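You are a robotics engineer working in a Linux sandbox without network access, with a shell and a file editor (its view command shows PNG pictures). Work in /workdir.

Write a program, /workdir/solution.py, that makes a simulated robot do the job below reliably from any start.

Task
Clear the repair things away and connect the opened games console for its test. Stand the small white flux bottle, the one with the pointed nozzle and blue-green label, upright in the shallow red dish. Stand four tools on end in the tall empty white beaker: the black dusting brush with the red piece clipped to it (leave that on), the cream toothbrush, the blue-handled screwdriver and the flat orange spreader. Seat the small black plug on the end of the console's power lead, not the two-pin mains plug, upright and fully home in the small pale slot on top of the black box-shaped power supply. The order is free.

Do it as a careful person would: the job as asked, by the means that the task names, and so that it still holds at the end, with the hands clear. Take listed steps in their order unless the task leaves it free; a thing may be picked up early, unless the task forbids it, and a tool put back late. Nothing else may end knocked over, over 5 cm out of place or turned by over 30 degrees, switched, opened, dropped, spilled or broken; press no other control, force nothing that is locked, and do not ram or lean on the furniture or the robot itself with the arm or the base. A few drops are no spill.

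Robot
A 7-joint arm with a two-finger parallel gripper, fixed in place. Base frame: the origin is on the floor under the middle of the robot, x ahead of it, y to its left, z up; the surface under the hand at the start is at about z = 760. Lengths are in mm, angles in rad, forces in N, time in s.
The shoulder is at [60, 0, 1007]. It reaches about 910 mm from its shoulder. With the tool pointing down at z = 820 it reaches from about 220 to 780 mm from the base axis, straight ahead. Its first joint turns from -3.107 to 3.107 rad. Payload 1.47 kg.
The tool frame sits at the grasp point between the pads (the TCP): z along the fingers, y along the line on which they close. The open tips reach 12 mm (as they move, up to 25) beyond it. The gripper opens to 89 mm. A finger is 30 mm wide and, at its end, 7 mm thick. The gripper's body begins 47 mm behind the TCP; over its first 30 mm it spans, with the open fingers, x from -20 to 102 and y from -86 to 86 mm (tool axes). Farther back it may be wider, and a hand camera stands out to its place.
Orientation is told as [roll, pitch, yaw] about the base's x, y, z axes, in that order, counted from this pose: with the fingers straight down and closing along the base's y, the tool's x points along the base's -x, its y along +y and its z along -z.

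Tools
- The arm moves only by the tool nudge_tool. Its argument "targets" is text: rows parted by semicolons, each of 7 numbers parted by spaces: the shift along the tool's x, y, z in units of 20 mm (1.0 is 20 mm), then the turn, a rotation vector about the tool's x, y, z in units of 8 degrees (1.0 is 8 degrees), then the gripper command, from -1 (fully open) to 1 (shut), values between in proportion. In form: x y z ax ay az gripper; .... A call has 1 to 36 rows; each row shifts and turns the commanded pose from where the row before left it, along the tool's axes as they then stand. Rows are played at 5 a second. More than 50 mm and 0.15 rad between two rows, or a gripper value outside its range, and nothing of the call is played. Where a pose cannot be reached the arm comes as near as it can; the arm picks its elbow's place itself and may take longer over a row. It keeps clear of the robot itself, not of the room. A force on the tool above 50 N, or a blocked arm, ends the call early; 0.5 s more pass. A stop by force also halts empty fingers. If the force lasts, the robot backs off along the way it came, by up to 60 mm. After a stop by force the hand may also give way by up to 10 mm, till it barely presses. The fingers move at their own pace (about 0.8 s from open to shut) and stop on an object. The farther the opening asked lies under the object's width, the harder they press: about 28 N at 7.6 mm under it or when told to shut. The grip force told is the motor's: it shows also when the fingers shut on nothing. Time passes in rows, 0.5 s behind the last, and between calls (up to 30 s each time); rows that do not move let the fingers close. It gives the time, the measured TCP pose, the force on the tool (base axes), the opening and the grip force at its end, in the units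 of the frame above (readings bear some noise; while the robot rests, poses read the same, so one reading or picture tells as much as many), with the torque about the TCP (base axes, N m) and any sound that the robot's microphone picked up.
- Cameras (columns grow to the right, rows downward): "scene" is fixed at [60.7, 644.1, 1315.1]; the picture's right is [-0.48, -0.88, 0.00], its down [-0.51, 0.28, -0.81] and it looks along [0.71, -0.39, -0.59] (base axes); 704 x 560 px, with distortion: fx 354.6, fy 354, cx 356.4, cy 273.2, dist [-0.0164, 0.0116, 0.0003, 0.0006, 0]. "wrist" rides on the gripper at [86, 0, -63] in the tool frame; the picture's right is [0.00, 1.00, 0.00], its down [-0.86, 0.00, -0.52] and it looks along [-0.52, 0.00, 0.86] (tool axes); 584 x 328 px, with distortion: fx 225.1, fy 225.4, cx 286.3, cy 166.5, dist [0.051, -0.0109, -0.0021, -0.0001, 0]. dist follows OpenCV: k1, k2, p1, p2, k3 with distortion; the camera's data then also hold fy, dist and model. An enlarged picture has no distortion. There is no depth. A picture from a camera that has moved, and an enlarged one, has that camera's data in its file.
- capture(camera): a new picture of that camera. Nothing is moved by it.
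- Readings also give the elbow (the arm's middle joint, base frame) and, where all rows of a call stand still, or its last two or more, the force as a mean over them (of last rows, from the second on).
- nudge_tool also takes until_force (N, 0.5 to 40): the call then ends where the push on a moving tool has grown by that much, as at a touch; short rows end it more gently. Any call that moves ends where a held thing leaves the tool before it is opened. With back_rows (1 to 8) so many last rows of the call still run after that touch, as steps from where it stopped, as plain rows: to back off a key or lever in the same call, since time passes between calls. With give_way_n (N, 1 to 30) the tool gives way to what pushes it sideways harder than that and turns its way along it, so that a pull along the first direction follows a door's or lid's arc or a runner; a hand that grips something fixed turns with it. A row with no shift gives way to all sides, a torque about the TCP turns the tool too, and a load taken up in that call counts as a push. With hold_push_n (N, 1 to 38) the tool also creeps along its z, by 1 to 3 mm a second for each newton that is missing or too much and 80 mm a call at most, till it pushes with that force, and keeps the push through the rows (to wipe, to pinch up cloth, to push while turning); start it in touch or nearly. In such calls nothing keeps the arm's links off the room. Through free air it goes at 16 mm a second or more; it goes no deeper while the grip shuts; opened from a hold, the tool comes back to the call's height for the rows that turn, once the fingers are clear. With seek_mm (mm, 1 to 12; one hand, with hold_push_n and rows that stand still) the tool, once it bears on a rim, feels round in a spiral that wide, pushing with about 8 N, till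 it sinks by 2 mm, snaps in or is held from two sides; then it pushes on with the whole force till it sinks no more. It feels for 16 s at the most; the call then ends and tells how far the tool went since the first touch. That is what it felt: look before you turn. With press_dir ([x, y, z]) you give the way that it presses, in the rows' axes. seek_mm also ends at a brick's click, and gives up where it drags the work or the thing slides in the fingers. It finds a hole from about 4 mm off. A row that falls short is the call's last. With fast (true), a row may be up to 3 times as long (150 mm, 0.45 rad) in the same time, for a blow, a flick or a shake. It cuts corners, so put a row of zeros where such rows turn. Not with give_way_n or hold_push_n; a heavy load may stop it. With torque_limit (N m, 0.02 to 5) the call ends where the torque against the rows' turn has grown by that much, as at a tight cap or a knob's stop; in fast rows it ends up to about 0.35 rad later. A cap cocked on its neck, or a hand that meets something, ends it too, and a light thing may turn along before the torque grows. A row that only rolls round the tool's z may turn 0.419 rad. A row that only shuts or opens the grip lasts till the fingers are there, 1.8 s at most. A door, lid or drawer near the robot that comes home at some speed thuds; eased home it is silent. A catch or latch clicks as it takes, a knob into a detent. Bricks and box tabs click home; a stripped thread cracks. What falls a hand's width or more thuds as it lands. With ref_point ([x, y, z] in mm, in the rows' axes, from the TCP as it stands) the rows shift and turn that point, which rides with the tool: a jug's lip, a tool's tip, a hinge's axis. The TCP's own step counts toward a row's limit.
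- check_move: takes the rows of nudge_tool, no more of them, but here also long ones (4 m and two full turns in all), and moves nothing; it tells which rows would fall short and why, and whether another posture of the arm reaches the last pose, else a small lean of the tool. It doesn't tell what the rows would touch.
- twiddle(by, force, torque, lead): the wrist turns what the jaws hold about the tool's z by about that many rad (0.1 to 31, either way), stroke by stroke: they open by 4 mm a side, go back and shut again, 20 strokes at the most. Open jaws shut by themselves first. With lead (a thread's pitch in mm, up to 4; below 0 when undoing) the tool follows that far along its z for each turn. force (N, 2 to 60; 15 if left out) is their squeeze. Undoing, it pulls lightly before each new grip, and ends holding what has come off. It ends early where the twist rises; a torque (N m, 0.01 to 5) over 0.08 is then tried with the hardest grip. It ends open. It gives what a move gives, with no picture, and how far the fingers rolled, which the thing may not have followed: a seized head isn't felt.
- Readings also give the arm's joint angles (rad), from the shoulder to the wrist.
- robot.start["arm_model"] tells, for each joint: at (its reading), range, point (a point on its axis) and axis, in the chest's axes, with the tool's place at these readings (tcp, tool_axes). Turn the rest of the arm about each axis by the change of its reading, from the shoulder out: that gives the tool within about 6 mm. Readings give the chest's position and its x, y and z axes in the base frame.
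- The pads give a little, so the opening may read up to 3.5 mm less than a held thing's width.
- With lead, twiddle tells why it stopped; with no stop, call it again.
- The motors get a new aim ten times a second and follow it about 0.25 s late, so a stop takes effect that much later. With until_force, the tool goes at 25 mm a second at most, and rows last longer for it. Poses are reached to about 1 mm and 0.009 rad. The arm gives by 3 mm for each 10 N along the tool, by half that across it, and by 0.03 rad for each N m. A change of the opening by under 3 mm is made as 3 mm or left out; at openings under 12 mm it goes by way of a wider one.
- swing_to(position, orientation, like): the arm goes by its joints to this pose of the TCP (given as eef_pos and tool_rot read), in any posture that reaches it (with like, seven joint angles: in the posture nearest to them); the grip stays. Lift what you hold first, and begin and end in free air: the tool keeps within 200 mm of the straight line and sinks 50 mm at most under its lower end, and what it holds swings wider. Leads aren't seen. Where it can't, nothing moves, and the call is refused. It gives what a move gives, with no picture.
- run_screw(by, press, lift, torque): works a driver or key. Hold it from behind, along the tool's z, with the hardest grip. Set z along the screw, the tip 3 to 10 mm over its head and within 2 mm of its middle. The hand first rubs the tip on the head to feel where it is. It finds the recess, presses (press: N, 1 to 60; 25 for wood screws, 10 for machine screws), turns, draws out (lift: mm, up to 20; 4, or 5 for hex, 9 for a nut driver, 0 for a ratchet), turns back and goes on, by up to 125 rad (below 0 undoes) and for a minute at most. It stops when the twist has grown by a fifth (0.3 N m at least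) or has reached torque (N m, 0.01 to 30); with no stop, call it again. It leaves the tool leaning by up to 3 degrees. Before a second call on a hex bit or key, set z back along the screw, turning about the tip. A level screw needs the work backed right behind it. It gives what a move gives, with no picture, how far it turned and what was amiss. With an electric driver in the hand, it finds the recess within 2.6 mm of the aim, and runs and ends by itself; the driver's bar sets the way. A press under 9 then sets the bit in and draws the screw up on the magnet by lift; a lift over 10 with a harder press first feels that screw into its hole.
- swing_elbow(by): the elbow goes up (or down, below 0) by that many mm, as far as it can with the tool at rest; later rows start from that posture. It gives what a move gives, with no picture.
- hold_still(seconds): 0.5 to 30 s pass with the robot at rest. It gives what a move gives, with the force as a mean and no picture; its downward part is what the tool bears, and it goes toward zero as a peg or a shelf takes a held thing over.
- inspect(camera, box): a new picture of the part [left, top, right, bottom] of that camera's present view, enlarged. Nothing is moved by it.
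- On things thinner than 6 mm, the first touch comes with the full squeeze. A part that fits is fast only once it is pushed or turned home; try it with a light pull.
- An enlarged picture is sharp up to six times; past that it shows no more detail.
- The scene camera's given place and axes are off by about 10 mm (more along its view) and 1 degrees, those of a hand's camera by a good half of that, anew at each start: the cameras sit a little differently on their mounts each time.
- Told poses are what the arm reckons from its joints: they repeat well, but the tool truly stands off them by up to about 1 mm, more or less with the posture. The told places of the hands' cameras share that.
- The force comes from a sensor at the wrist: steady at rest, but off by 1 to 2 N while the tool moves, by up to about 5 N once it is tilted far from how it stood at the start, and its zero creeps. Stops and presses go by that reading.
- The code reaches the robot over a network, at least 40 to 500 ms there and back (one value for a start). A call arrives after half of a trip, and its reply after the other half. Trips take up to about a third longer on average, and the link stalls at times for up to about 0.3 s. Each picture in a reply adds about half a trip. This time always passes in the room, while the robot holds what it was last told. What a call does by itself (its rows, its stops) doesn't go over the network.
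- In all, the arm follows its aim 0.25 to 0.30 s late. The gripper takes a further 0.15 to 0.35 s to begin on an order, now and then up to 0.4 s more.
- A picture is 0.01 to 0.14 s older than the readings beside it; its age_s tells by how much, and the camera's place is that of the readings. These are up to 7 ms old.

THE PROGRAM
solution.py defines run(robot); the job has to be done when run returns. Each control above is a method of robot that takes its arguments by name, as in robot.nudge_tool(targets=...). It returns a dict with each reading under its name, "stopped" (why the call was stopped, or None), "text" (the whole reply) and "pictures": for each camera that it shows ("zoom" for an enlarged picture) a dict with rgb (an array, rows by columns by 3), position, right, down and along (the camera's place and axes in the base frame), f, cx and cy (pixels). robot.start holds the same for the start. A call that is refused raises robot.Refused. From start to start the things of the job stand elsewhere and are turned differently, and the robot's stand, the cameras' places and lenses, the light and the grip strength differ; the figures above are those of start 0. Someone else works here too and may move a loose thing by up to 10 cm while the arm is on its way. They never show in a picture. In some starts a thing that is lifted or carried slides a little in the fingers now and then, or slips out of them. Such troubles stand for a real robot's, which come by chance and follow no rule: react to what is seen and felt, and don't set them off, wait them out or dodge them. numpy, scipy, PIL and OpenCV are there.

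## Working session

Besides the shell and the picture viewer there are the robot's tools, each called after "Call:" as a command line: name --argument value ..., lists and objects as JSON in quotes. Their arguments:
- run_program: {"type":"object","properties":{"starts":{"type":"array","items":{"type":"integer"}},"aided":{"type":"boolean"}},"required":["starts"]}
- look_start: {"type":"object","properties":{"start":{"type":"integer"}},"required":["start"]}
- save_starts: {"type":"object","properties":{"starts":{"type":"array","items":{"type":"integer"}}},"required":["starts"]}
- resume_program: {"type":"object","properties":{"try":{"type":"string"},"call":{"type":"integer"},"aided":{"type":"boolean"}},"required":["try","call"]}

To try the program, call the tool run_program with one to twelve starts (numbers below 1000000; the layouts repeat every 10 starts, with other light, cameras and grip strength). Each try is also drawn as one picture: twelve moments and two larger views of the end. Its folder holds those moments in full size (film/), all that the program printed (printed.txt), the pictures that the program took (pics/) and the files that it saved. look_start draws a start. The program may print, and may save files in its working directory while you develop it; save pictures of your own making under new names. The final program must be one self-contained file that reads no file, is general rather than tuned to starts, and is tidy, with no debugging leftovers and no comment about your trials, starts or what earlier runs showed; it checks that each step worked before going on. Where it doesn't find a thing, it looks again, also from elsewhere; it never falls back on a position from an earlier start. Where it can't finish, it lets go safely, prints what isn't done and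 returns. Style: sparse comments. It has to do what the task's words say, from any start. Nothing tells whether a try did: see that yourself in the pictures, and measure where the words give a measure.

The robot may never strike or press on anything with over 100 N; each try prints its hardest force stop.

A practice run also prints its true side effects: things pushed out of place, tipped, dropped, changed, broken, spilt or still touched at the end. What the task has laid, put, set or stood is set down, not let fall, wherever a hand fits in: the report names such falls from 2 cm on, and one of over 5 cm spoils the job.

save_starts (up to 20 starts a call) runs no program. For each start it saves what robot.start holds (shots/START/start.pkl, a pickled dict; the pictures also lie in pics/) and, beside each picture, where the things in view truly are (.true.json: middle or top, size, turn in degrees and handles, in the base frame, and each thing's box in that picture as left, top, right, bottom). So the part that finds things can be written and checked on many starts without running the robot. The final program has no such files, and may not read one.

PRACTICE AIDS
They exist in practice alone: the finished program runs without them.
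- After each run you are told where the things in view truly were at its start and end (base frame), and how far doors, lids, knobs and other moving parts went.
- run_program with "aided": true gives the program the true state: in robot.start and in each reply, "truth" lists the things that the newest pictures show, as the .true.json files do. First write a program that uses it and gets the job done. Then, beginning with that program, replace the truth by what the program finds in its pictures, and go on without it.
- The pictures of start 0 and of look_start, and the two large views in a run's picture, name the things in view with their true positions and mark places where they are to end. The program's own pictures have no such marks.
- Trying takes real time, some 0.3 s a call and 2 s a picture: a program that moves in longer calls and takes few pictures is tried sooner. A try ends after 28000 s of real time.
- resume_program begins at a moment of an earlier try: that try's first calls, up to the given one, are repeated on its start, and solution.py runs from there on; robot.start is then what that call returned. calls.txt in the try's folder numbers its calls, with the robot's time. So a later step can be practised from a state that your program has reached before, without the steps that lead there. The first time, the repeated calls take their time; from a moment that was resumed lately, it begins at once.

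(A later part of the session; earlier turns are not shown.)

View /workdir/v/m.png

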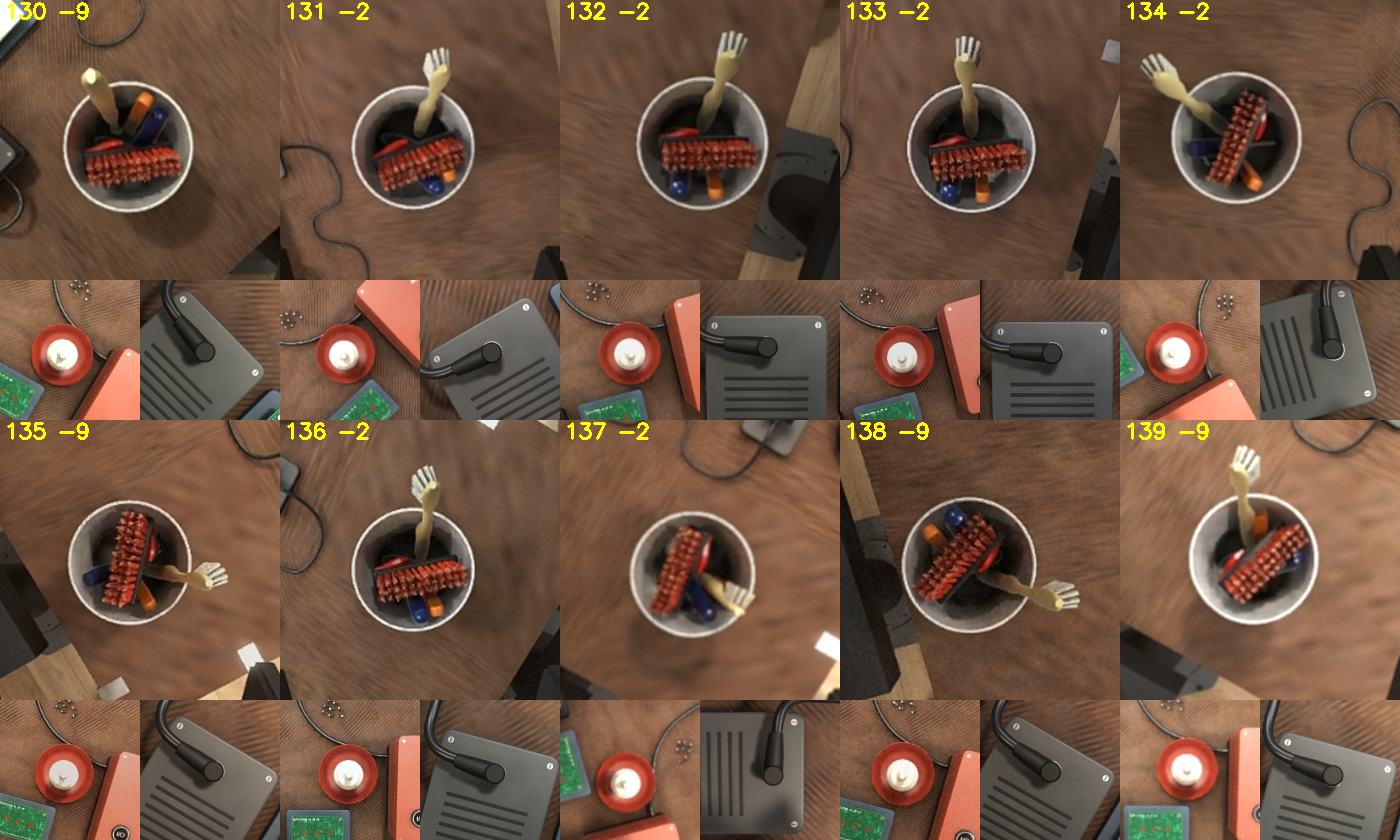

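Call:
run_program --starts '[140,141,142,143,144,145,146,147,148,149]' --aided false

```text
start 140: the program ran to its end; ended at 327 s after 199 calls; force stops 0; side effects: none; picture: runs/051_start140/film.png
truly, at the start (base frame, mm): flux bottle middle [560.0, 663.0, 803.0], turned -145.0 degrees; screw dish top [740.0, 110.0, 764.0], turned -90.0 degrees; dusting brush middle [868.0, 241.0, 769.0], turned -81.0 degrees; water beaker middle [460.0, 138.0, 825.0], turned -8.0 degrees; toothbrush middle [349.0, 53.0, 767.0], turned -104.0 degrees; torx screwdriver middle [401.0, 537.0, 767.0], turned -45.0 degrees; paste spreader middle [378.0, 388.0, 764.0], turned -8.0 degrees; console lead plug middle [738.0, 277.0, 771.0], turned -89.0 degrees; console power supply middle [610.0, 255.0, 784.0], turned 180.0 degrees; soldering iron lead middle [580.0, -6.0, 769.0]; soldering station power key middle [690.0, 28.0, 846.0], slid to -0.0 (shut 0.0, open 2.0)
truly, at the end (base frame, mm): flux bottle middle [740.0, 110.0, 807.0], turned 124.0 degrees; screw dish top [740.0, 110.0, 764.0], turned -90.0 degrees; dusting brush middle [458.0, 143.0, 827.0], turned -14.0 degrees; water beaker middle [460.0, 139.0, 825.0], turned -7.0 degrees; toothbrush middle [473.0, 166.0, 854.0], turned 80.0 degrees; torx screwdriver middle [456.0, 116.0, 828.0], turned 121.0 degrees; console lead plug middle [671.0, 263.0, 818.0], turned -94.0 degrees; console power supply middle [610.0, 255.0, 784.0], turned -180.0 degrees; flux bottle nozzle cap middle [740.0, 110.0, 861.0], turned 124.0 degrees; soldering station power key middle [690.0, 28.0, 846.0], slid to -0.0 (shut 0.0, open 2.0); temperature dial middle [732.0, -24.0, 853.0], turned to -120.0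 degrees (shut -120.0, open 120.0); soldering station middle [720.0, 0.0, 802.0], turned -90.0 degrees; screw dish middle [740.0, 110.0, 770.0], turned -90.0 degrees; practice board middle [655.0, 155.0, 770.0], turned -90.0 degrees; soldering iron lead middle [580.0, -6.0, 769.0]; soldering iron middle [707.0, -115.0, 800.0], turned 0.0 degrees
truly, parts that move: soldering station power key slides from 0 (shut) to 2 (open) mm: -0 at the start, -0 to -0 on the way, -0 at the end; brass wool slides from 0 (shut) to 12 (open) mm: -0 at the start, -0 to -0 on the way, -0 at the end; temperature dial turns from -120 (shut) to 120 (open) degrees: -120 at the start, -120 to -120 on the way, -120 at the end; 12 V key slides from 0 (shut) to 2 (open) mm: -0 at the start, -0 to -0 on the way, -0 at the end; cooling fan rotor turns from 0 (shut) to 360 (open) degrees: -0 at the start, -0 to 0.1 on the way, 0.1 at the end; resistor box lid turns from 0 (shut) to 105 (open) degrees: -0 at the start, -0 to -0 on the way, -0 at the end; near box latch turns from 0 (shut) to 90 (open) degrees: -0 at the start, -0 to -0 on the way, -0 at the end
All done.

start 141: the program ran to its end; ended at 497 s after 237 calls; force stops 0; side effects: none; picture: runs/051_start141/film.png
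truly, at the start (base frame, mm): flux bottle middle [543.0, 535.0, 803.0], turned -104.0 degrees; screw dish top [690.0, -90.0, 764.0], turned -90.0 degrees; dusting brush middle [818.0, 41.0, 769.0], turned -81.0 degrees; water beaker middle [402.0, -281.0, 825.0], turned 127.0 degrees; toothbrush middle [318.0, 20.0, 767.0], turned 154.0 degrees; torx screwdriver middle [447.0, 290.0, 767.0], turned -109.0 degrees; paste spreader middle [394.0, -136.0, 764.0], turned 18.0 degrees; console lead plug middle [688.0, 77.0, 771.0], turned -89.0 degrees; console power supply middle [560.0, 55.0, 784.0], turned 180.0 degrees; soldering station power key middle [640.0, -172.0, 846.0], slid to -0.0 (shut 0.0, open 2.0); temperature dial middle [682.0, -224.0, 853.0], turned to -120.0 degrees (shut -120.0, open 120.0); 12 V key middle [520.0, 58.0, 810.0], slid to -0.0 (shut 0.0, open 2.0); soldering iron lead middle [530.0, -206.0, 769.0]; soldering station middle [670.0, -200.0, 802.0], turned -90.0 degrees; practice board middle [605.0, -45.0, 770.0], turned -90.0 degrees; soldering iron middle [657.0, -315.0, 800.0], turned 0.0 degrees
truly, at the end (base frame, mm): flux bottle middle [690.0, -91.0, 807.0], turned -178.0 degrees; screw dish top [690.0, -90.0, 764.0], turned -90.0 degrees; dusting brush middle [415.0, -293.0, 828.0], turned -158.0 degrees; water beaker middle [408.0, -281.0, 825.0], turned 128.0 degrees; toothbrush middle [430.0, -260.0, 856.0], turned -129.0 degrees; console lead plug middle [621.0, 63.0, 818.0], turned -94.0 degrees; console power supply middle [560.0, 55.0, 784.0], turned 180.0 degrees; flux bottle nozzle cap middle [690.0, -91.0, 861.0], turned -178.0 degrees; soldering station power key middle [640.0, -172.0, 846.0], slid to -0.0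 (shut 0.0, open 2.0); temperature dial middle [682.0, -224.0, 853.0], turned to -120.0 degrees (shut -120.0, open 120.0); soldering station middle [670.0, -200.0, 802.0], turned -90.0 degrees; practice board middle [605.0, -45.0, 770.0], turned -90.0 degrees; screw dish middle [690.0, -90.0, 770.0], turned -90.0 degrees; 12 V key middle [520.0, 58.0, 810.0], slid to -0.0 (shut 0.0, open 2.0); power brick cord middle [693.0, 115.0, 791.0]; soldering iron lead middle [530.0, -206.0, 769.0]
truly, parts that move: soldering station power key slides from 0 (shut) to 2 (open) mm: -0 at the start, -0 to -0 on the way, -0 at the end; temperature dial turns from -120 (shut) to 120 (open) degrees: -120 at the start, -120 to -120 on the way, -120 at the end; 12 V key slides from 0 (shut) to 2 (open) mm: -0 at the start, -0 to -0 on the way, -0 at the end; brass wool slides from 0 (shut) to 12 (open) mm: -0 at the start, -0 to -0 on the way, -0 at the end; cooling fan rotor turns from 0 (shut) to 360 (open) degrees: -0 at the start, -0.1 to -0 on the way, -0.1 at the end; resistor box lid turns from 0 (shut) to 105 (open) degrees: -0 at the start, -0 to -0 on the way, -0 at the end; near box latch turns from 0 (shut) to 90 (open) degrees: -0 at the start, -0 to -0 on the way, -0 at the end
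All done.

start 142: the program ran to its end; ended at 492 s after 262 calls; force stops 0; side effects: none; picture: runs/051_start142/film.png
truly, at the start (base frame, mm): flux bottle middle [373.0, 487.0, 803.0], turned -122.0 degrees; screw dish top [740.0, 60.0, 764.0], turned -90.0 degrees; dusting brush middle [868.0, 191.0, 769.0], turned -81.0 degrees; water beaker middle [358.0, -92.0, 825.0], turned -53.0 degrees; toothbrush middle [410.0, 155.0, 767.0], turned -90.0 degrees; torx screwdriver middle [373.0, 607.0, 767.0], turned 110.0 degrees; paste spreader middle [301.0, 346.0, 764.0], turned -87.0 degrees; console lead plug middle [738.0, 227.0, 771.0], turned -89.0 degrees; console power supply middle [610.0, 205.0, 784.0], turned 180.0 degrees; soldering iron lead middle [580.0, -56.0, 769.0]; soldering station power key middle [690.0, -22.0, 846.0], slid to -0.0 (shut 0.0, open 2.0); temperature dial middle [732.0, -74.0, 853.0], turned to -120.0 degrees (shut -120.0, open 120.0)
truly, at the end (base frame, mm): flux bottle middle [738.0, 60.0, 807.0], turned 126.0 degrees; screw dish top [740.0, 60.0, 764.0], turned -90.0 degrees; dusting brush middle [365.0, -85.0, 828.0], turned -31.0 degrees; water beaker middle [358.0, -92.0, 825.0], turned -53.0 degrees; toothbrush middle [393.0, -81.0, 857.0], turned -170.0 degrees; torx screwdriver middle [353.0, -113.0, 828.0], turned 41.0 degrees; console lead plug middle [671.0, 213.0, 818.0], turned -94.0 degrees; console power supply middle [610.0, 205.0, 784.0], turned 180.0 degrees; flux bottle nozzle cap middle [738.0, 60.0, 861.0], turned 126.0 degrees; soldering station power key middle [690.0, -22.0, 846.0], slid to -0.0 (shut 0.0, open 2.0); temperature dial middle [732.0, -74.0, 853.0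], turned to -120.0 degrees (shut -120.0, open 120.0); soldering station middle [720.0, -50.0, 802.0], turned -90.0 degrees; practice board middle [655.0, 105.0, 770.0], turned -90.0 degrees; screw dish middle [740.0, 60.0, 770.0], turned -90.0 degrees; 12 V key middle [570.0, 208.0, 810.0], slid to -0.0 (shut 0.0, open 2.0); soldering iron lead middle [580.0, -56.0, 769.0]
truly, parts that move: soldering station power key slides from 0 (shut) to 2 (open) mm: -0 at the start, -0 to -0 on the way, -0 at the end; temperature dial turns from -120 (shut) to 120 (open) degrees: -120 at the start, -120 to -120 on the way, -120 at the end; brass wool slides from 0 (shut) to 12 (open) mm: -0 at the start, -0 to -0 on the way, -0 at the end; 12 V key slides from 0 (shut) to 2 (open) mm: -0 at the start, -0 to -0 on the way, -0 at the end; cooling fan rotor turns from 0 (shut) to 360 (open) degrees: -0 at the start, -0.2 to -0 on the way, -0.2 at the end; resistor box lid turns from 0 (shut) to 105 (open) degrees: -0 at the start, -0 to -0 on the way, -0 at the end; near box latch turns from 0 (shut) to 90 (open) degrees: -0 at the start, -0 to -0 on the way, -0 at the end
Trouble: the flux bottle slipped out of the fingers.
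All done.

start 143: the program ran to its end; ended at 325 s after 202 calls; force stops 0; side effects: none; picture: runs/051_start143/film.png
truly, at the start (base frame, mm): flux bottle middle [442.0, 741.0, 803.0], turned -156.0 degrees; screw dish top [690.0, 110.0, 764.0], turned -90.0 degrees; dusting brush middle [818.0, 241.0, 769.0], turned -81.0 degrees; water beaker middle [364.0, -119.0, 825.0], turned -103.0 degrees; toothbrush middle [366.0, 493.0, 767.0], turned 37.0 degrees; torx screwdriver middle [406.0, 348.0, 767.0], turned -75.0 degrees; paste spreader middle [289.0, 133.0, 764.0], turned -111.0 degrees; console lead plug middle [688.0, 277.0, 771.0], turned -89.0 degrees; console power supply middle [560.0, 255.0, 784.0], turned 180.0 degrees; alcohol bottle cap middle [524.0, 472.0, 924.0], turned -89.0 degrees; 12 V key middle [520.0, 258.0, 810.0], slid to -0.0 (shut 0.0, open 2.0); isopropyl alcohol bottle middle [524.0, 472.0, 844.0], turned -89.0 degrees; practice board middle [605.0, 155.0, 770.0], turned -90.0 degrees; soldering station power key middle [640.0, 28.0, 846.0], slid to -0.0 (shut 0.0, open 2.0); console front cover middle [580.0, 451.0, 785.0], turned -90.0 degrees; cooling fan rotor middle [675.0, 413.0, 813.0], turned to -0.0 degrees (shut 0.0, open 360.0)
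truly, at the end (base frame, mm): flux bottle middle [689.0, 110.0, 807.0], turned 110.0 degrees; screw dish top [690.0, 110.0, 764.0], turned -90.0 degrees; dusting brush middle [363.0, -119.0, 829.0], turned -160.0 degrees; water beaker middle [364.0, -119.0, 825.0], turned -103.0 degrees; toothbrush middle [373.0, -156.0, 857.0], turned 108.0 degrees; torx screwdriver middle [376.0, -97.0, 828.0], turned -77.0 degrees; console lead plug middle [621.0, 263.0, 818.0], turned -95.0 degrees; console power supply middle [560.0, 255.0, 784.0], turned 180.0 degrees; flux bottle nozzle cap middle [689.0, 110.0, 861.0], turned 110.0 degrees; soldering station power key middle [640.0, 28.0, 846.0], slid to -0.0 (shut 0.0, open 2.0); temperature dial middle [682.0, -24.0, 853.0], turned to -120.0 degrees (shut -120.0, open 120.0); soldering station middle [670.0, 0.0, 802.0], turned -90.0 degrees; practice board middle [605.0, 155.0, 770.0], turned -90.0 degrees; screw dish middle [690.0, 110.0, 770.0], turned -90.0 degrees; 12 V key middle [520.0, 258.0, 810.0], slid to -0.0 (shut 0.0, open 2.0); power brick cord middle [695.0, 314.0, 791.0]
truly, parts that move: 12 V key slides from 0 (shut) to 2 (open) mm: -0 at the start, -0 to -0 on the way, -0 at the end; soldering station power key slides from 0 (shut) to 2 (open) mm: -0 at the start, -0 to -0 on the way, -0 at the end; cooling fan rotor turns from 0 (shut) to 360 (open) degrees: -0 at the start, -0.1 to -0 on the way, -0.1 at the end; resistor box lid turns from 0 (shut) to 105 (open) degrees: -0 at the start, -0 to -0 on the way, -0 at the end; temperature dial turns from -120 (shut) to 120 (open) degrees: -120 at the start, -120 to -120 on the way, -120 at the end; fume extractor key slides from 0 (shut) to 2 (open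) mm: -0 at the start, -0 to -0 on the way, -0 at the end; brass wool slides from 0 (shut) to 12 (open) mm: -0 at the start, -0 to -0 on the way, -0 at the end; near box latch turns from 0 (shut) to 90 (open) degrees: -0 at the start, -0 to -0 on the way, -0 at the end
All done.

start 144: the program ran to its end; ended at 387 s after 223 calls; force stops 0; side effects: none; picture: runs/051_start144/film.png
truly, at the start (base frame, mm): flux bottle middle [505.0, 557.0, 803.0], turned 111.0 degrees; screw dish top [690.0, 110.0, 764.0], turned -90.0 degrees; dusting brush middle [818.0, 241.0, 769.0], turned -81.0 degrees; water beaker middle [371.0, 43.0, 825.0], turned 10.0 degrees; toothbrush middle [309.0, 340.0, 767.0], turned 162.0 degrees; torx screwdriver middle [419.0, 539.0, 767.0], turned -53.0 degrees; paste spreader middle [257.0, 131.0, 764.0], turned 79.0 degrees; console lead plug middle [688.0, 277.0, 771.0], turned -89.0 degrees; console power supply middle [560.0, 255.0, 784.0], turned 180.0 degrees; alcohol bottle cap middle [524.0, 472.0, 924.0], turned -88.0 degrees; flux bottle nozzle cap middle [505.0, 557.0, 857.0], turned 111.0 degrees
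truly, at the end (base frame, mm): flux bottle middle [689.0, 112.0, 807.0], turned 51.0 degrees; screw dish top [690.0, 110.0, 764.0], turned -90.0 degrees; dusting brush middle [371.0, 34.0, 827.0], turned -168.0 degrees; water beaker middle [370.0, 44.0, 825.0], turned 10.0 degrees; toothbrush middle [371.0, 7.0, 857.0], turned 96.0 degrees; console lead plug middle [621.0, 263.0, 818.0], turned -95.0 degrees; console power supply middle [561.0, 255.0, 784.0], turned 180.0 degrees; flux bottle nozzle cap middle [689.0, 112.0, 861.0], turned 51.0 degrees; soldering station power key middle [640.0, 28.0, 846.0], slid to -0.0 (shut 0.0, open 2.0); temperature dial middle [682.0, -24.0, 853.0], turned to -120.0 degrees (shut -120.0, open 120.0); soldering station middle [670.0, 0.0, 802.0], turned -90.0 degrees; practice board middle [605.0, 155.0, 770.0], turned -90.0 degrees; screw dish middle [690.0, 110.0, 770.0], turned -90.0 degrees; 12 V key middle [521.0, 258.0, 810.0], slid to -0.0 (shut 0.0, open 2.0); power brick cord middle [695.0, 315.0, 790.0]; soldering iron lead middle [530.0, -6.0, 769.0]
truly, parts that move: 12 V key slides from 0 (shut) to 2 (open) mm: -0 at the start, -0 to -0 on the way, -0 at the end; resistor box lid turns from 0 (shut) to 105 (open) degrees: -0 at the start, -0 to -0 on the way, -0 at the end; cooling fan rotor turns from 0 (shut) to 360 (open) degrees: -0 at the start, -0 to 0.1 on the way, 0.1 at the end; soldering station power key slides from 0 (shut) to 2 (open) mm: -0 at the start, -0 to -0 on the way, -0 at the end; temperature dial turns from -120 (shut) to 120 (open) degrees: -120 at the start, -120 to -120 on the way, -120 at the end; fume extractor key slides from 0 (shut) to 2 (open) mm: -0 at the start, -0 to -0 on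 the way, -0 at the end; brass wool slides from 0 (shut) to 12 (open) mm: -0 at the start, -0 to -0 on the way, -0 at the end; near box latch turns from 0 (shut) to 90 (open) degrees: -0 at the start, -0 to -0 on the way, -0 at the end
All done.

start 145: the program ran to its end; ended at 370 s after 212 calls; force stops 0; side effects: none; picture: runs/051_start145/film.png
truly, at the start (base frame, mm): flux bottle middle [425.0, 401.0, 803.0], turned 120.0 degrees; screw dish top [690.0, 160.0, 764.0], turned -90.0 degrees; dusting brush middle [818.0, 291.0, 769.0], turned -81.0 degrees; water beaker middle [329.0, -84.0, 825.0], turned 106.0 degrees; toothbrush middle [313.0, 612.0, 767.0], turned 141.0 degrees; torx screwdriver middle [381.0, 760.0, 767.0], turned 145.0 degrees; paste spreader middle [298.0, 420.0, 764.0], turned -122.0 degrees; console lead plug middle [688.0, 327.0, 771.0], turned -89.0 degrees; console power supply middle [560.0, 305.0, 784.0], turned 180.0 degrees
truly, at the end (base frame, mm): flux bottle middle [689.0, 160.0, 807.0], turned 135.0 degrees; screw dish top [690.0, 160.0, 764.0], turned -90.0 degrees; dusting brush middle [329.0, -79.0, 834.0], turned -52.0 degrees; water beaker middle [329.0, -85.0, 825.0], turned 107.0 degrees; toothbrush middle [349.0, -54.0, 856.0], turned -116.0 degrees; torx screwdriver middle [328.0, -87.0, 818.0], turned 163.0 degrees; console lead plug middle [621.0, 313.0, 818.0], turned -95.0 degrees; console power supply middle [560.0, 305.0, 784.0], turned 180.0 degrees; flux bottle nozzle cap middle [689.0, 160.0, 861.0], turned 135.0 degrees; soldering station power key middle [640.0, 78.0, 846.0], slid to -0.0 (shut 0.0, open 2.0); temperature dial middle [682.0, 26.0, 853.0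], turned to -120.0 degrees (shut -120.0, open 120.0); soldering station middle [670.0, 50.0, 802.0], turned -90.0 degrees; screw dish middle [690.0, 160.0, 770.0], turned -90.0 degrees; practice board middle [605.0, 205.0, 770.0], turned -90.0 degrees; soldering iron middle [657.0, -65.0, 800.0], turned 0.0 degrees; soldering iron lead middle [530.0, 44.0, 769.0]
truly, parts that move: 12 V key slides from 0 (shut) to 2 (open) mm: -0 at the start, -0 to -0 on the way, -0 at the end; resistor box lid turns from 0 (shut) to 105 (open) degrees: -0 at the start, -0 to -0 on the way, -0 at the end; cooling fan rotor turns from 0 (shut) to 360 (open) degrees: -0 at the start, -0 to -0 on the way, -0 at the end; soldering station power key slides from 0 (shut) to 2 (open) mm: -0 at the start, -0 to -0 on the way, -0 at the end; temperature dial turns from -120 (shut) to 120 (open) degrees: -120 at the start, -120 to -120 on the way, -120 at the end; fume extractor key slides from 0 (shut) to 2 (open) mm: -0 at the start, -0 to -0 on the way, -0 at the end; brass wool slides from 0 (shut) to 12 (open) mm: -0 at the start, -0 to -0 on the way, -0 at the end; near box latch turns from 0 (shut) to 90 (open) degrees: -0 at the start, -0 to -0 on the way, -0 at the end
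All done.

start 146: the program ran to its end; ended at 438 s after 204 calls; force stops 0; side effects: none; picture: runs/051_start146/film.png
truly, at the start (base frame, mm): flux bottle middle [375.0, 545.0, 803.0], turned 111.0 degrees; screw dish top [690.0, 160.0, 764.0], turned -90.0 degrees; dusting brush middle [818.0, 291.0, 769.0], turned -81.0 degrees; water beaker middle [390.0, -61.0, 825.0], turned 47.0 degrees; toothbrush middle [285.0, 356.0, 767.0], turned 155.0 degrees; torx screwdriver middle [335.0, 715.0, 767.0], turned 142.0 degrees; paste spreader middle [411.0, 202.0, 764.0], turned 79.0 degrees; console lead plug middle [688.0, 327.0, 771.0], turned -89.0 degrees; console power supply middle [560.0, 305.0, 784.0], turned 180.0 degrees
truly, at the end (base frame, mm): flux bottle middle [689.0, 163.0, 807.0], turned 80.0 degrees; screw dish top [690.0, 160.0, 764.0], turned -90.0 degrees; dusting brush middle [391.0, -57.0, 826.0], turned -54.0 degrees; water beaker middle [390.0, -61.0, 825.0], turned 47.0 degrees; toothbrush middle [398.0, -38.0, 846.0], turned -59.0 degrees; torx screwdriver middle [372.0, -75.0, 828.0], turned 66.0 degrees; console lead plug middle [621.0, 313.0, 818.0], turned -95.0 degrees; console power supply middle [560.0, 305.0, 784.0], turned 180.0 degrees; flux bottle nozzle cap middle [689.0, 163.0, 861.0], turned 80.0 degrees; soldering station power key middle [640.0, 78.0, 846.0], slid to -0.0 (shut 0.0, open 2.0); temperature dial middle [682.0, 26.0, 853.0], turned to -120.0 degrees (shut -120.0, open 120.0); soldering station middle [670.0, 50.0, 802.0], turned -90.0 degrees; screw dish middle [690.0, 160.0, 770.0], turned -90.0 degrees; practice board middle [605.0, 205.0, 770.0], turned -90.0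 degrees; soldering iron lead middle [530.0, 44.0, 769.0]; soldering iron middle [657.0, -65.0, 800.0], turned 0.0 degrees
truly, parts that move: brass wool slides from 0 (shut) to 12 (open) mm: -0 at the start, -0 to -0 on the way, -0 at the end; temperature dial turns from -120 (shut) to 120 (open) degrees: -120 at the start, -120 to -120 on the way, -120 at the end; soldering station power key slides from 0 (shut) to 2 (open) mm: -0 at the start, -0 to -0 on the way, -0 at the end; extractor rotor turns from 0 (shut) to 360 (open) degrees: -0.3 at the start, -0.3 to -0.3 on the way, -0.3 at the end; 12 V key slides from 0 (shut) to 2 (open) mm: -0 at the start, -0 to -0 on the way, -0 at the end; cooling fan rotor turns from 0 (shut) to 360 (open) degrees: -0 at the start, -0 to -0 on the way, 0 at the end; resistor box lid turns from 0 (shut) to 105 (open) degrees: -0 at the start, -0 to -0 on the way, -0 at the end; near box latch turns from 0 (shut) to 90 (open) degrees: -0 at the start, -0 to -0 on the way, -0 at the end
All done.

start 147: the program ran to its end; ended at 414 s after 228 calls; force stops 0; side effects: none; picture: runs/051_start147/film.png
truly, at the start (base frame, mm): flux bottle middle [420.0, 344.0, 803.0], turned -152.0 degrees; screw dish top [690.0, 60.0, 764.0], turned -90.0 degrees; dusting brush middle [818.0, 191.0, 769.0], turned -81.0 degrees; water beaker middle [394.0, -167.0, 825.0], turned 83.0 degrees; toothbrush middle [339.0, 367.0, 767.0], turned 105.0 degrees; torx screwdriver middle [368.0, 595.0, 767.0], turned -123.0 degrees; paste spreader middle [400.0, 184.0, 764.0], turned -92.0 degrees; console lead plug middle [688.0, 227.0, 771.0], turned -89.0 degrees; console power supply middle [560.0, 205.0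, 784.0], turned 180.0 degrees; soldering station power key middle [640.0, -22.0, 846.0], slid to -0.0 (shut 0.0, open 2.0); soldering iron lead middle [530.0, -56.0, 769.0]; temperature dial middle [682.0, -74.0, 853.0], turned to -120.0 degrees (shut -120.0, open 120.0)
truly, at the end (base frame, mm): flux bottle middle [690.0, 60.0, 807.0], turned 177.0 degrees; screw dish top [690.0, 60.0, 764.0], turned -90.0 degrees; dusting brush middle [398.0, -162.0, 827.0], turned -45.0 degrees; water beaker middle [394.0, -167.0, 825.0], turned 83.0 degrees; toothbrush middle [413.0, -138.0, 855.0], turned -98.0 degrees; console lead plug middle [621.0, 214.0, 818.0], turned -95.0 degrees; console power supply middle [560.0, 205.0, 784.0], turned -180.0 degrees; flux bottle nozzle cap middle [690.0, 60.0, 861.0], turned 177.0 degrees; soldering station power key middle [640.0, -22.0, 846.0], slid to -0.0 (shut 0.0, open 2.0); temperature dial middle [682.0, -74.0, 853.0], turned to -120.0 degrees (shut -120.0, open 120.0); soldering station middle [670.0, -50.0, 802.0], turned -90.0 degrees; screw dish middle [690.0, 60.0, 770.0], turned -90.0 degrees; practice board middle [605.0, 105.0, 770.0], turned -90.0 degrees; soldering iron middle [657.0, -165.0, 800.0], turned 0.0 degrees; soldering iron lead middle [530.0, -56.0, 769.0]; soldering iron stand middle [650.0, -165.0, 783.0], turned -90.0 degrees
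truly, parts that move: soldering station power key slides from 0 (shut) to 2 (open) mm: -0 at the start, -0 to -0 on the way, -0 at the end; temperature dial turns from -120 (shut) to 120 (open) degrees: -120 at the start, -120 to -120 on the way, -120 at the end; brass wool slides from 0 (shut) to 12 (open) mm: -0 at the start, -0 to -0 on the way, -0 at the end; 12 V key slides from 0 (shut) to 2 (open) mm: -0 at the start, -0 to -0 on the way, -0 at the end; cooling fan rotor turns from 0 (shut) to 360 (open) degrees: -0 at the start, -0 to 0.1 on the way, 0.1 at the end; resistor box lid turns from 0 (shut) to 105 (open) degrees: -0 at the start, -0 to -0 on the way, -0 at the end
All done.

start 148: the program ran to its end; ended at 471 s after 235 calls; force stops 0; side effects: none; picture: runs/051_start148/film.png
truly, at the start (base frame, mm): flux bottle middle [394.0, 472.0, 803.0], turned -59.0 degrees; screw dish top [690.0, 110.0, 764.0], turned -90.0 degrees; dusting brush middle [818.0, 241.0, 769.0], turned -81.0 degrees; water beaker middle [298.0, -4.0, 825.0], turned -169.0 degrees; toothbrush middle [286.0, 418.0, 767.0], turned 110.0 degrees; torx screwdriver middle [443.0, 699.0, 767.0], turned 49.0 degrees; paste spreader middle [331.0, 239.0, 764.0], turned -146.0 degrees; console lead plug middle [688.0, 277.0, 771.0], turned -89.0 degrees; console power supply middle [560.0, 255.0, 784.0], turned 180.0 degrees; flux bottle nozzle cap middle [394.0, 472.0, 857.0], turned -59.0 degrees; alcohol bottle cap middle [524.0, 472.0, 924.0], turned -88.0 degrees
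truly, at the end (base frame, mm): flux bottle middle [690.0, 111.0, 807.0], turned -89.0 degrees; screw dish top [690.0, 110.0, 764.0], turned -90.0 degrees; dusting brush middle [307.0, -9.0, 827.0], turned -131.0 degrees; water beaker middle [298.0, -4.0, 825.0], turned -169.0 degrees; toothbrush middle [320.0, -22.0, 848.0], turned -164.0 degrees; torx screwdriver middle [295.0, -12.0, 818.0], turned -26.0 degrees; console lead plug middle [621.0, 263.0, 818.0], turned -95.0 degrees; console power supply middle [561.0, 255.0, 784.0], turned -180.0 degrees; flux bottle nozzle cap middle [690.0, 111.0, 861.0], turned -89.0 degrees; soldering station power key middle [640.0, 28.0, 846.0], slid to -0.0 (shut 0.0, open 2.0); temperature dial middle [682.0, -24.0, 853.0], turned to -120.0 degrees (shut -120.0, open 120.0); soldering station middle [670.0, 0.0, 802.0], turned -90.0 degrees; screw dish middle [690.0, 110.0, 770.0], turned -90.0 degrees; practice board middle [605.0, 155.0, 770.0], turned -90.0 degrees; soldering iron lead middle [530.0, -6.0, 769.0]; soldering iron middle [657.0, -115.0, 800.0], turned 0.0 degrees
truly, parts that move: 12 V key slides from 0 (shut) to 2 (open) mm: -0 at the start, -0 to -0 on the way, -0 at the end; resistor box lid turns from 0 (shut) to 105 (open) degrees: -0 at the start, -0 to -0 on the way, -0 at the end; cooling fan rotor turns from 0 (shut) to 360 (open) degrees: -0 at the start, -0 to -0 on the way, -0 at the end; soldering station power key slides from 0 (shut) to 2 (open) mm: -0 at the start, -0 to -0 on the way, -0 at the end; temperature dial turns from -120 (shut) to 120 (open) degrees: -120 at the start, -120 to -120 on the way, -120 at the end; fume extractor key slides from 0 (shut) to 2 (open) mm: -0 at the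 start, -0 to -0 on the way, -0 at the end; brass wool slides from 0 (shut) to 12 (open) mm: -0 at the start, -0 to -0 on the way, -0 at the end; near box latch turns from 0 (shut) to 90 (open) degrees: -0 at the start, -0 to -0 on the way, -0 at the end
All done.

start 149: the program ran to its end; ended at 399 s after 240 calls; force stops 0; side effects: none; picture: runs/051_start149/film.png
truly, at the start (base frame, mm): flux bottle middle [357.0, 640.0, 803.0], turned 113.0 degrees; screw dish top [690.0, 60.0, 764.0], turned -90.0 degrees; dusting brush middle [818.0, 191.0, 769.0], turned -81.0 degrees; water beaker middle [354.0, -125.0, 825.0], turned -86.0 degrees; toothbrush middle [268.0, 211.0, 767.0], turned -122.0 degrees; torx screwdriver middle [419.0, 496.0, 767.0], turned 132.0 degrees; paste spreader middle [308.0, 372.0, 764.0], turned 79.0 degrees; console lead plug middle [688.0, 227.0, 771.0], turned -89.0 degrees; console power supply middle [560.0, 205.0, 784.0], turned 180.0 degrees; soldering station power key middle [640.0, -22.0, 846.0], slid to -0.0 (shut 0.0, open 2.0); soldering iron lead middle [530.0, -56.0, 769.0]; 12 V key middle [520.0, 208.0, 810.0], slid to -0.0 (shut 0.0, open 2.0); temperature dial middle [682.0, -74.0, 853.0], turned to -120.0 degrees (shut -120.0, open 120.0)
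truly, at the end (base frame, mm): flux bottle middle [689.0, 61.0, 807.0], turned 10.0 degrees; screw dish top [690.0, 60.0, 764.0], turned -90.0 degrees; dusting brush middle [358.0, -121.0, 827.0], turned -47.0 degrees; water beaker middle [354.0, -125.0, 825.0], turned -86.0 degrees; toothbrush middle [386.0, -144.0, 856.0], turned 115.0 degrees; torx screwdriver middle [335.0, -137.0, 828.0], turned 53.0 degrees; console lead plug middle [622.0, 214.0, 818.0], turned -96.0 degrees; console power supply middle [561.0, 206.0, 784.0], turned -180.0 degrees; flux bottle nozzle cap middle [689.0, 61.0, 861.0], turned 10.0 degrees; soldering station power key middle [640.0, -22.0, 846.0], slid to -0.0 (shut 0.0, open 2.0); temperature dial middle [682.0, -74.0, 853.0], turned to -120.0 degrees (shut -120.0, open 120.0); soldering station middle [670.0, -50.0, 802.0], turned -90.0 degrees; practice board middle [605.0, 105.0, 770.0], turned -90.0 degrees; screw dish middle [690.0, 60.0, 770.0], turned -90.0 degrees; 12 V key middle [521.0, 208.0, 810.0], slid to -0.0 (shut 0.0, open 2.0); power brick cord middle [695.0, 265.0, 790.0]
truly, parts that move: soldering station power key slides from 0 (shut) to 2 (open) mm: -0 at the start, -0 to -0 on the way, -0 at the end; 12 V key slides from 0 (shut) to 2 (open) mm: -0 at the start, -0 to -0 on the way, -0 at the end; temperature dial turns from -120 (shut) to 120 (open) degrees: -120 at the start, -120 to -120 on the way, -120 at the end; brass wool slides from 0 (shut) to 12 (open) mm: -0 at the start, -0 to -0 on the way, -0 at the end; cooling fan rotor turns from 0 (shut) to 360 (open) degrees: -0 at the start, -0.1 to -0 on the way, -0 at the end; resistor box lid turns from 0 (shut) to 105 (open) degrees: -0 at the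 start, -0 to -0 on the way, -0 at the end
All done.
```

```bash
cd /workdir && python3 dev/ends.py 051; md5sum solution.py; ls runs/051_start146 runs/051_start146/pics | tail -20; cat dev/ends.py
```

```text
b02920c1c0124c277917012faf2011bc  solution.py
179_wrist.json
179_wrist.png
189_wrist.json
189_wrist.png
201_wrist.json
201_wrist.png
208_wrist.json
208_wrist.png
213_wrist.json
213_wrist.png
218_wrist.json
218_wrist.png
227_wrist.json
227_wrist.png
238_wrist.json
238_wrist.png
242_zoom.json
242_zoom.png
244_wrist.json
244_wrist.png
import sys,glob,json,os,cv2,numpy as np,re
ims=[]; only=sys.argv[2:]
for d in sorted(glob.glob('/workdir/runs/%s_*'%sys.argv[1]),key=lambda d:int(d.split('start')[1])):
    if only and d.split('start')[1] not in only: continue
    W=sorted(glob.glob(d+'/pics/*_wrist.png')); Z=sorted(glob.glob(d+'/pics/*_zoom.png'))
    def over_beaker(f):
        j=json.load(open(f[:-3]+'json')); return 1100<j['position'][2]<1132 and j['position'][0]<600 and j['position'][1]<260 and cv2.imread(f)[100:180,252:332].std()>28 and j['along'][2]<-.96
    f=next((f for f in W[-2::-1] if over_beaker(f)),W[-2])
    b=cv2.imread(f)[40:240,192:392]; dish=cv2.imread(W[-1])[60:220,212:372]; z=cv2.imread(Z[-1]); h,w=z.shape[:2]; z=z[:,w//2-h//2:w//2+h//2]
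    im=np.vstack([cv2.resize(b,(280,280),interpolation=cv2.INTER_CUBIC),np.hstack([dish[10:150,10:150],cv2.resize(z,(140,140),interpolation=cv2.INTER_AREA)])])
    cv2.putText(im,d.split('start')[1]+' -%d'%(len(W)-W.index(f)),(4,18),0,.7,(0,255,255),2); ims.append(im)
n=min(len(ims),5 if len(ims)<=10 else 6)
while len(ims)%n: ims.append(ims[0]*0)
cv2.imwrite('/workdir/v/m.png',np.vstack([np.hstack(ims[i:i+n]) for i in range(0,len(ims),n)]))
```

View /workdir/v/m.png

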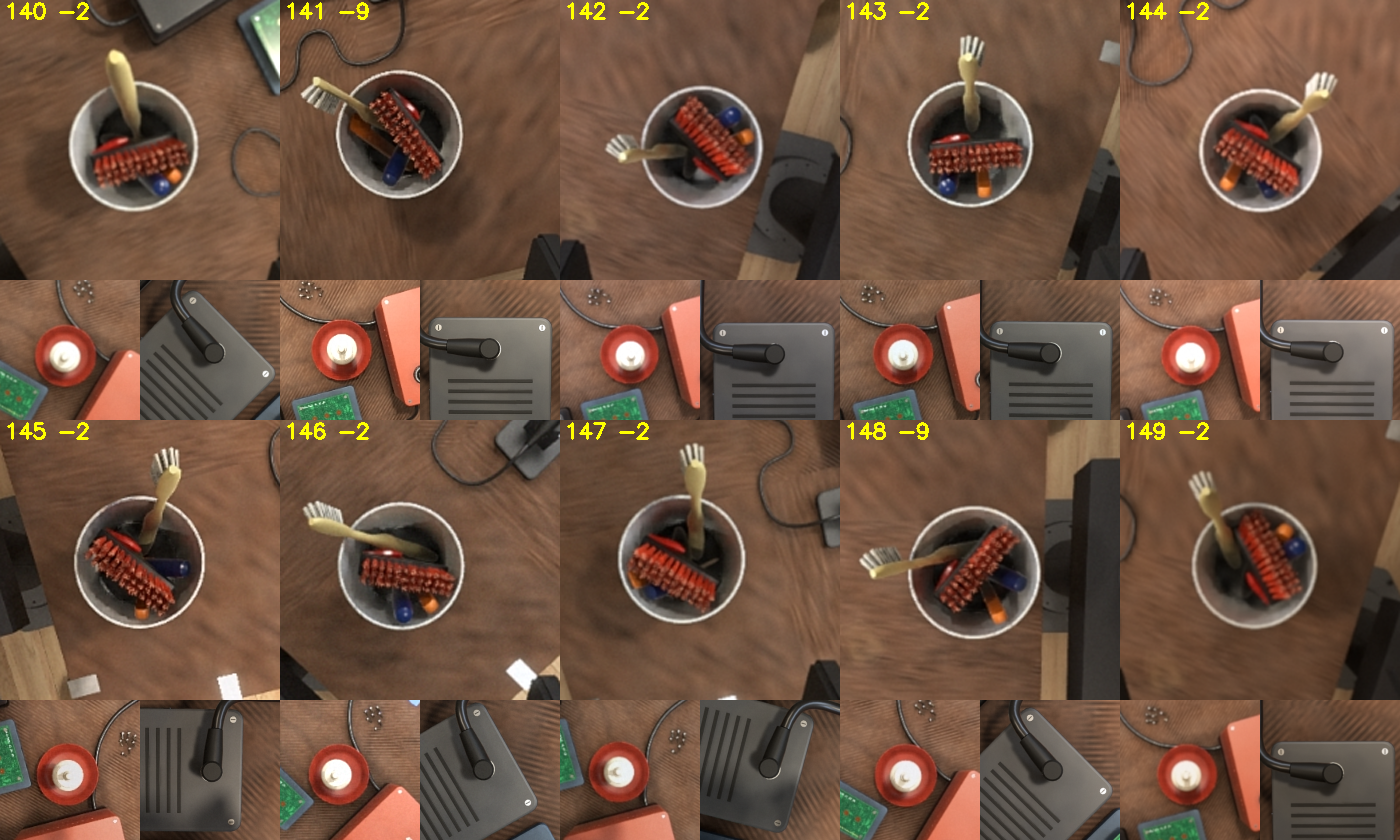

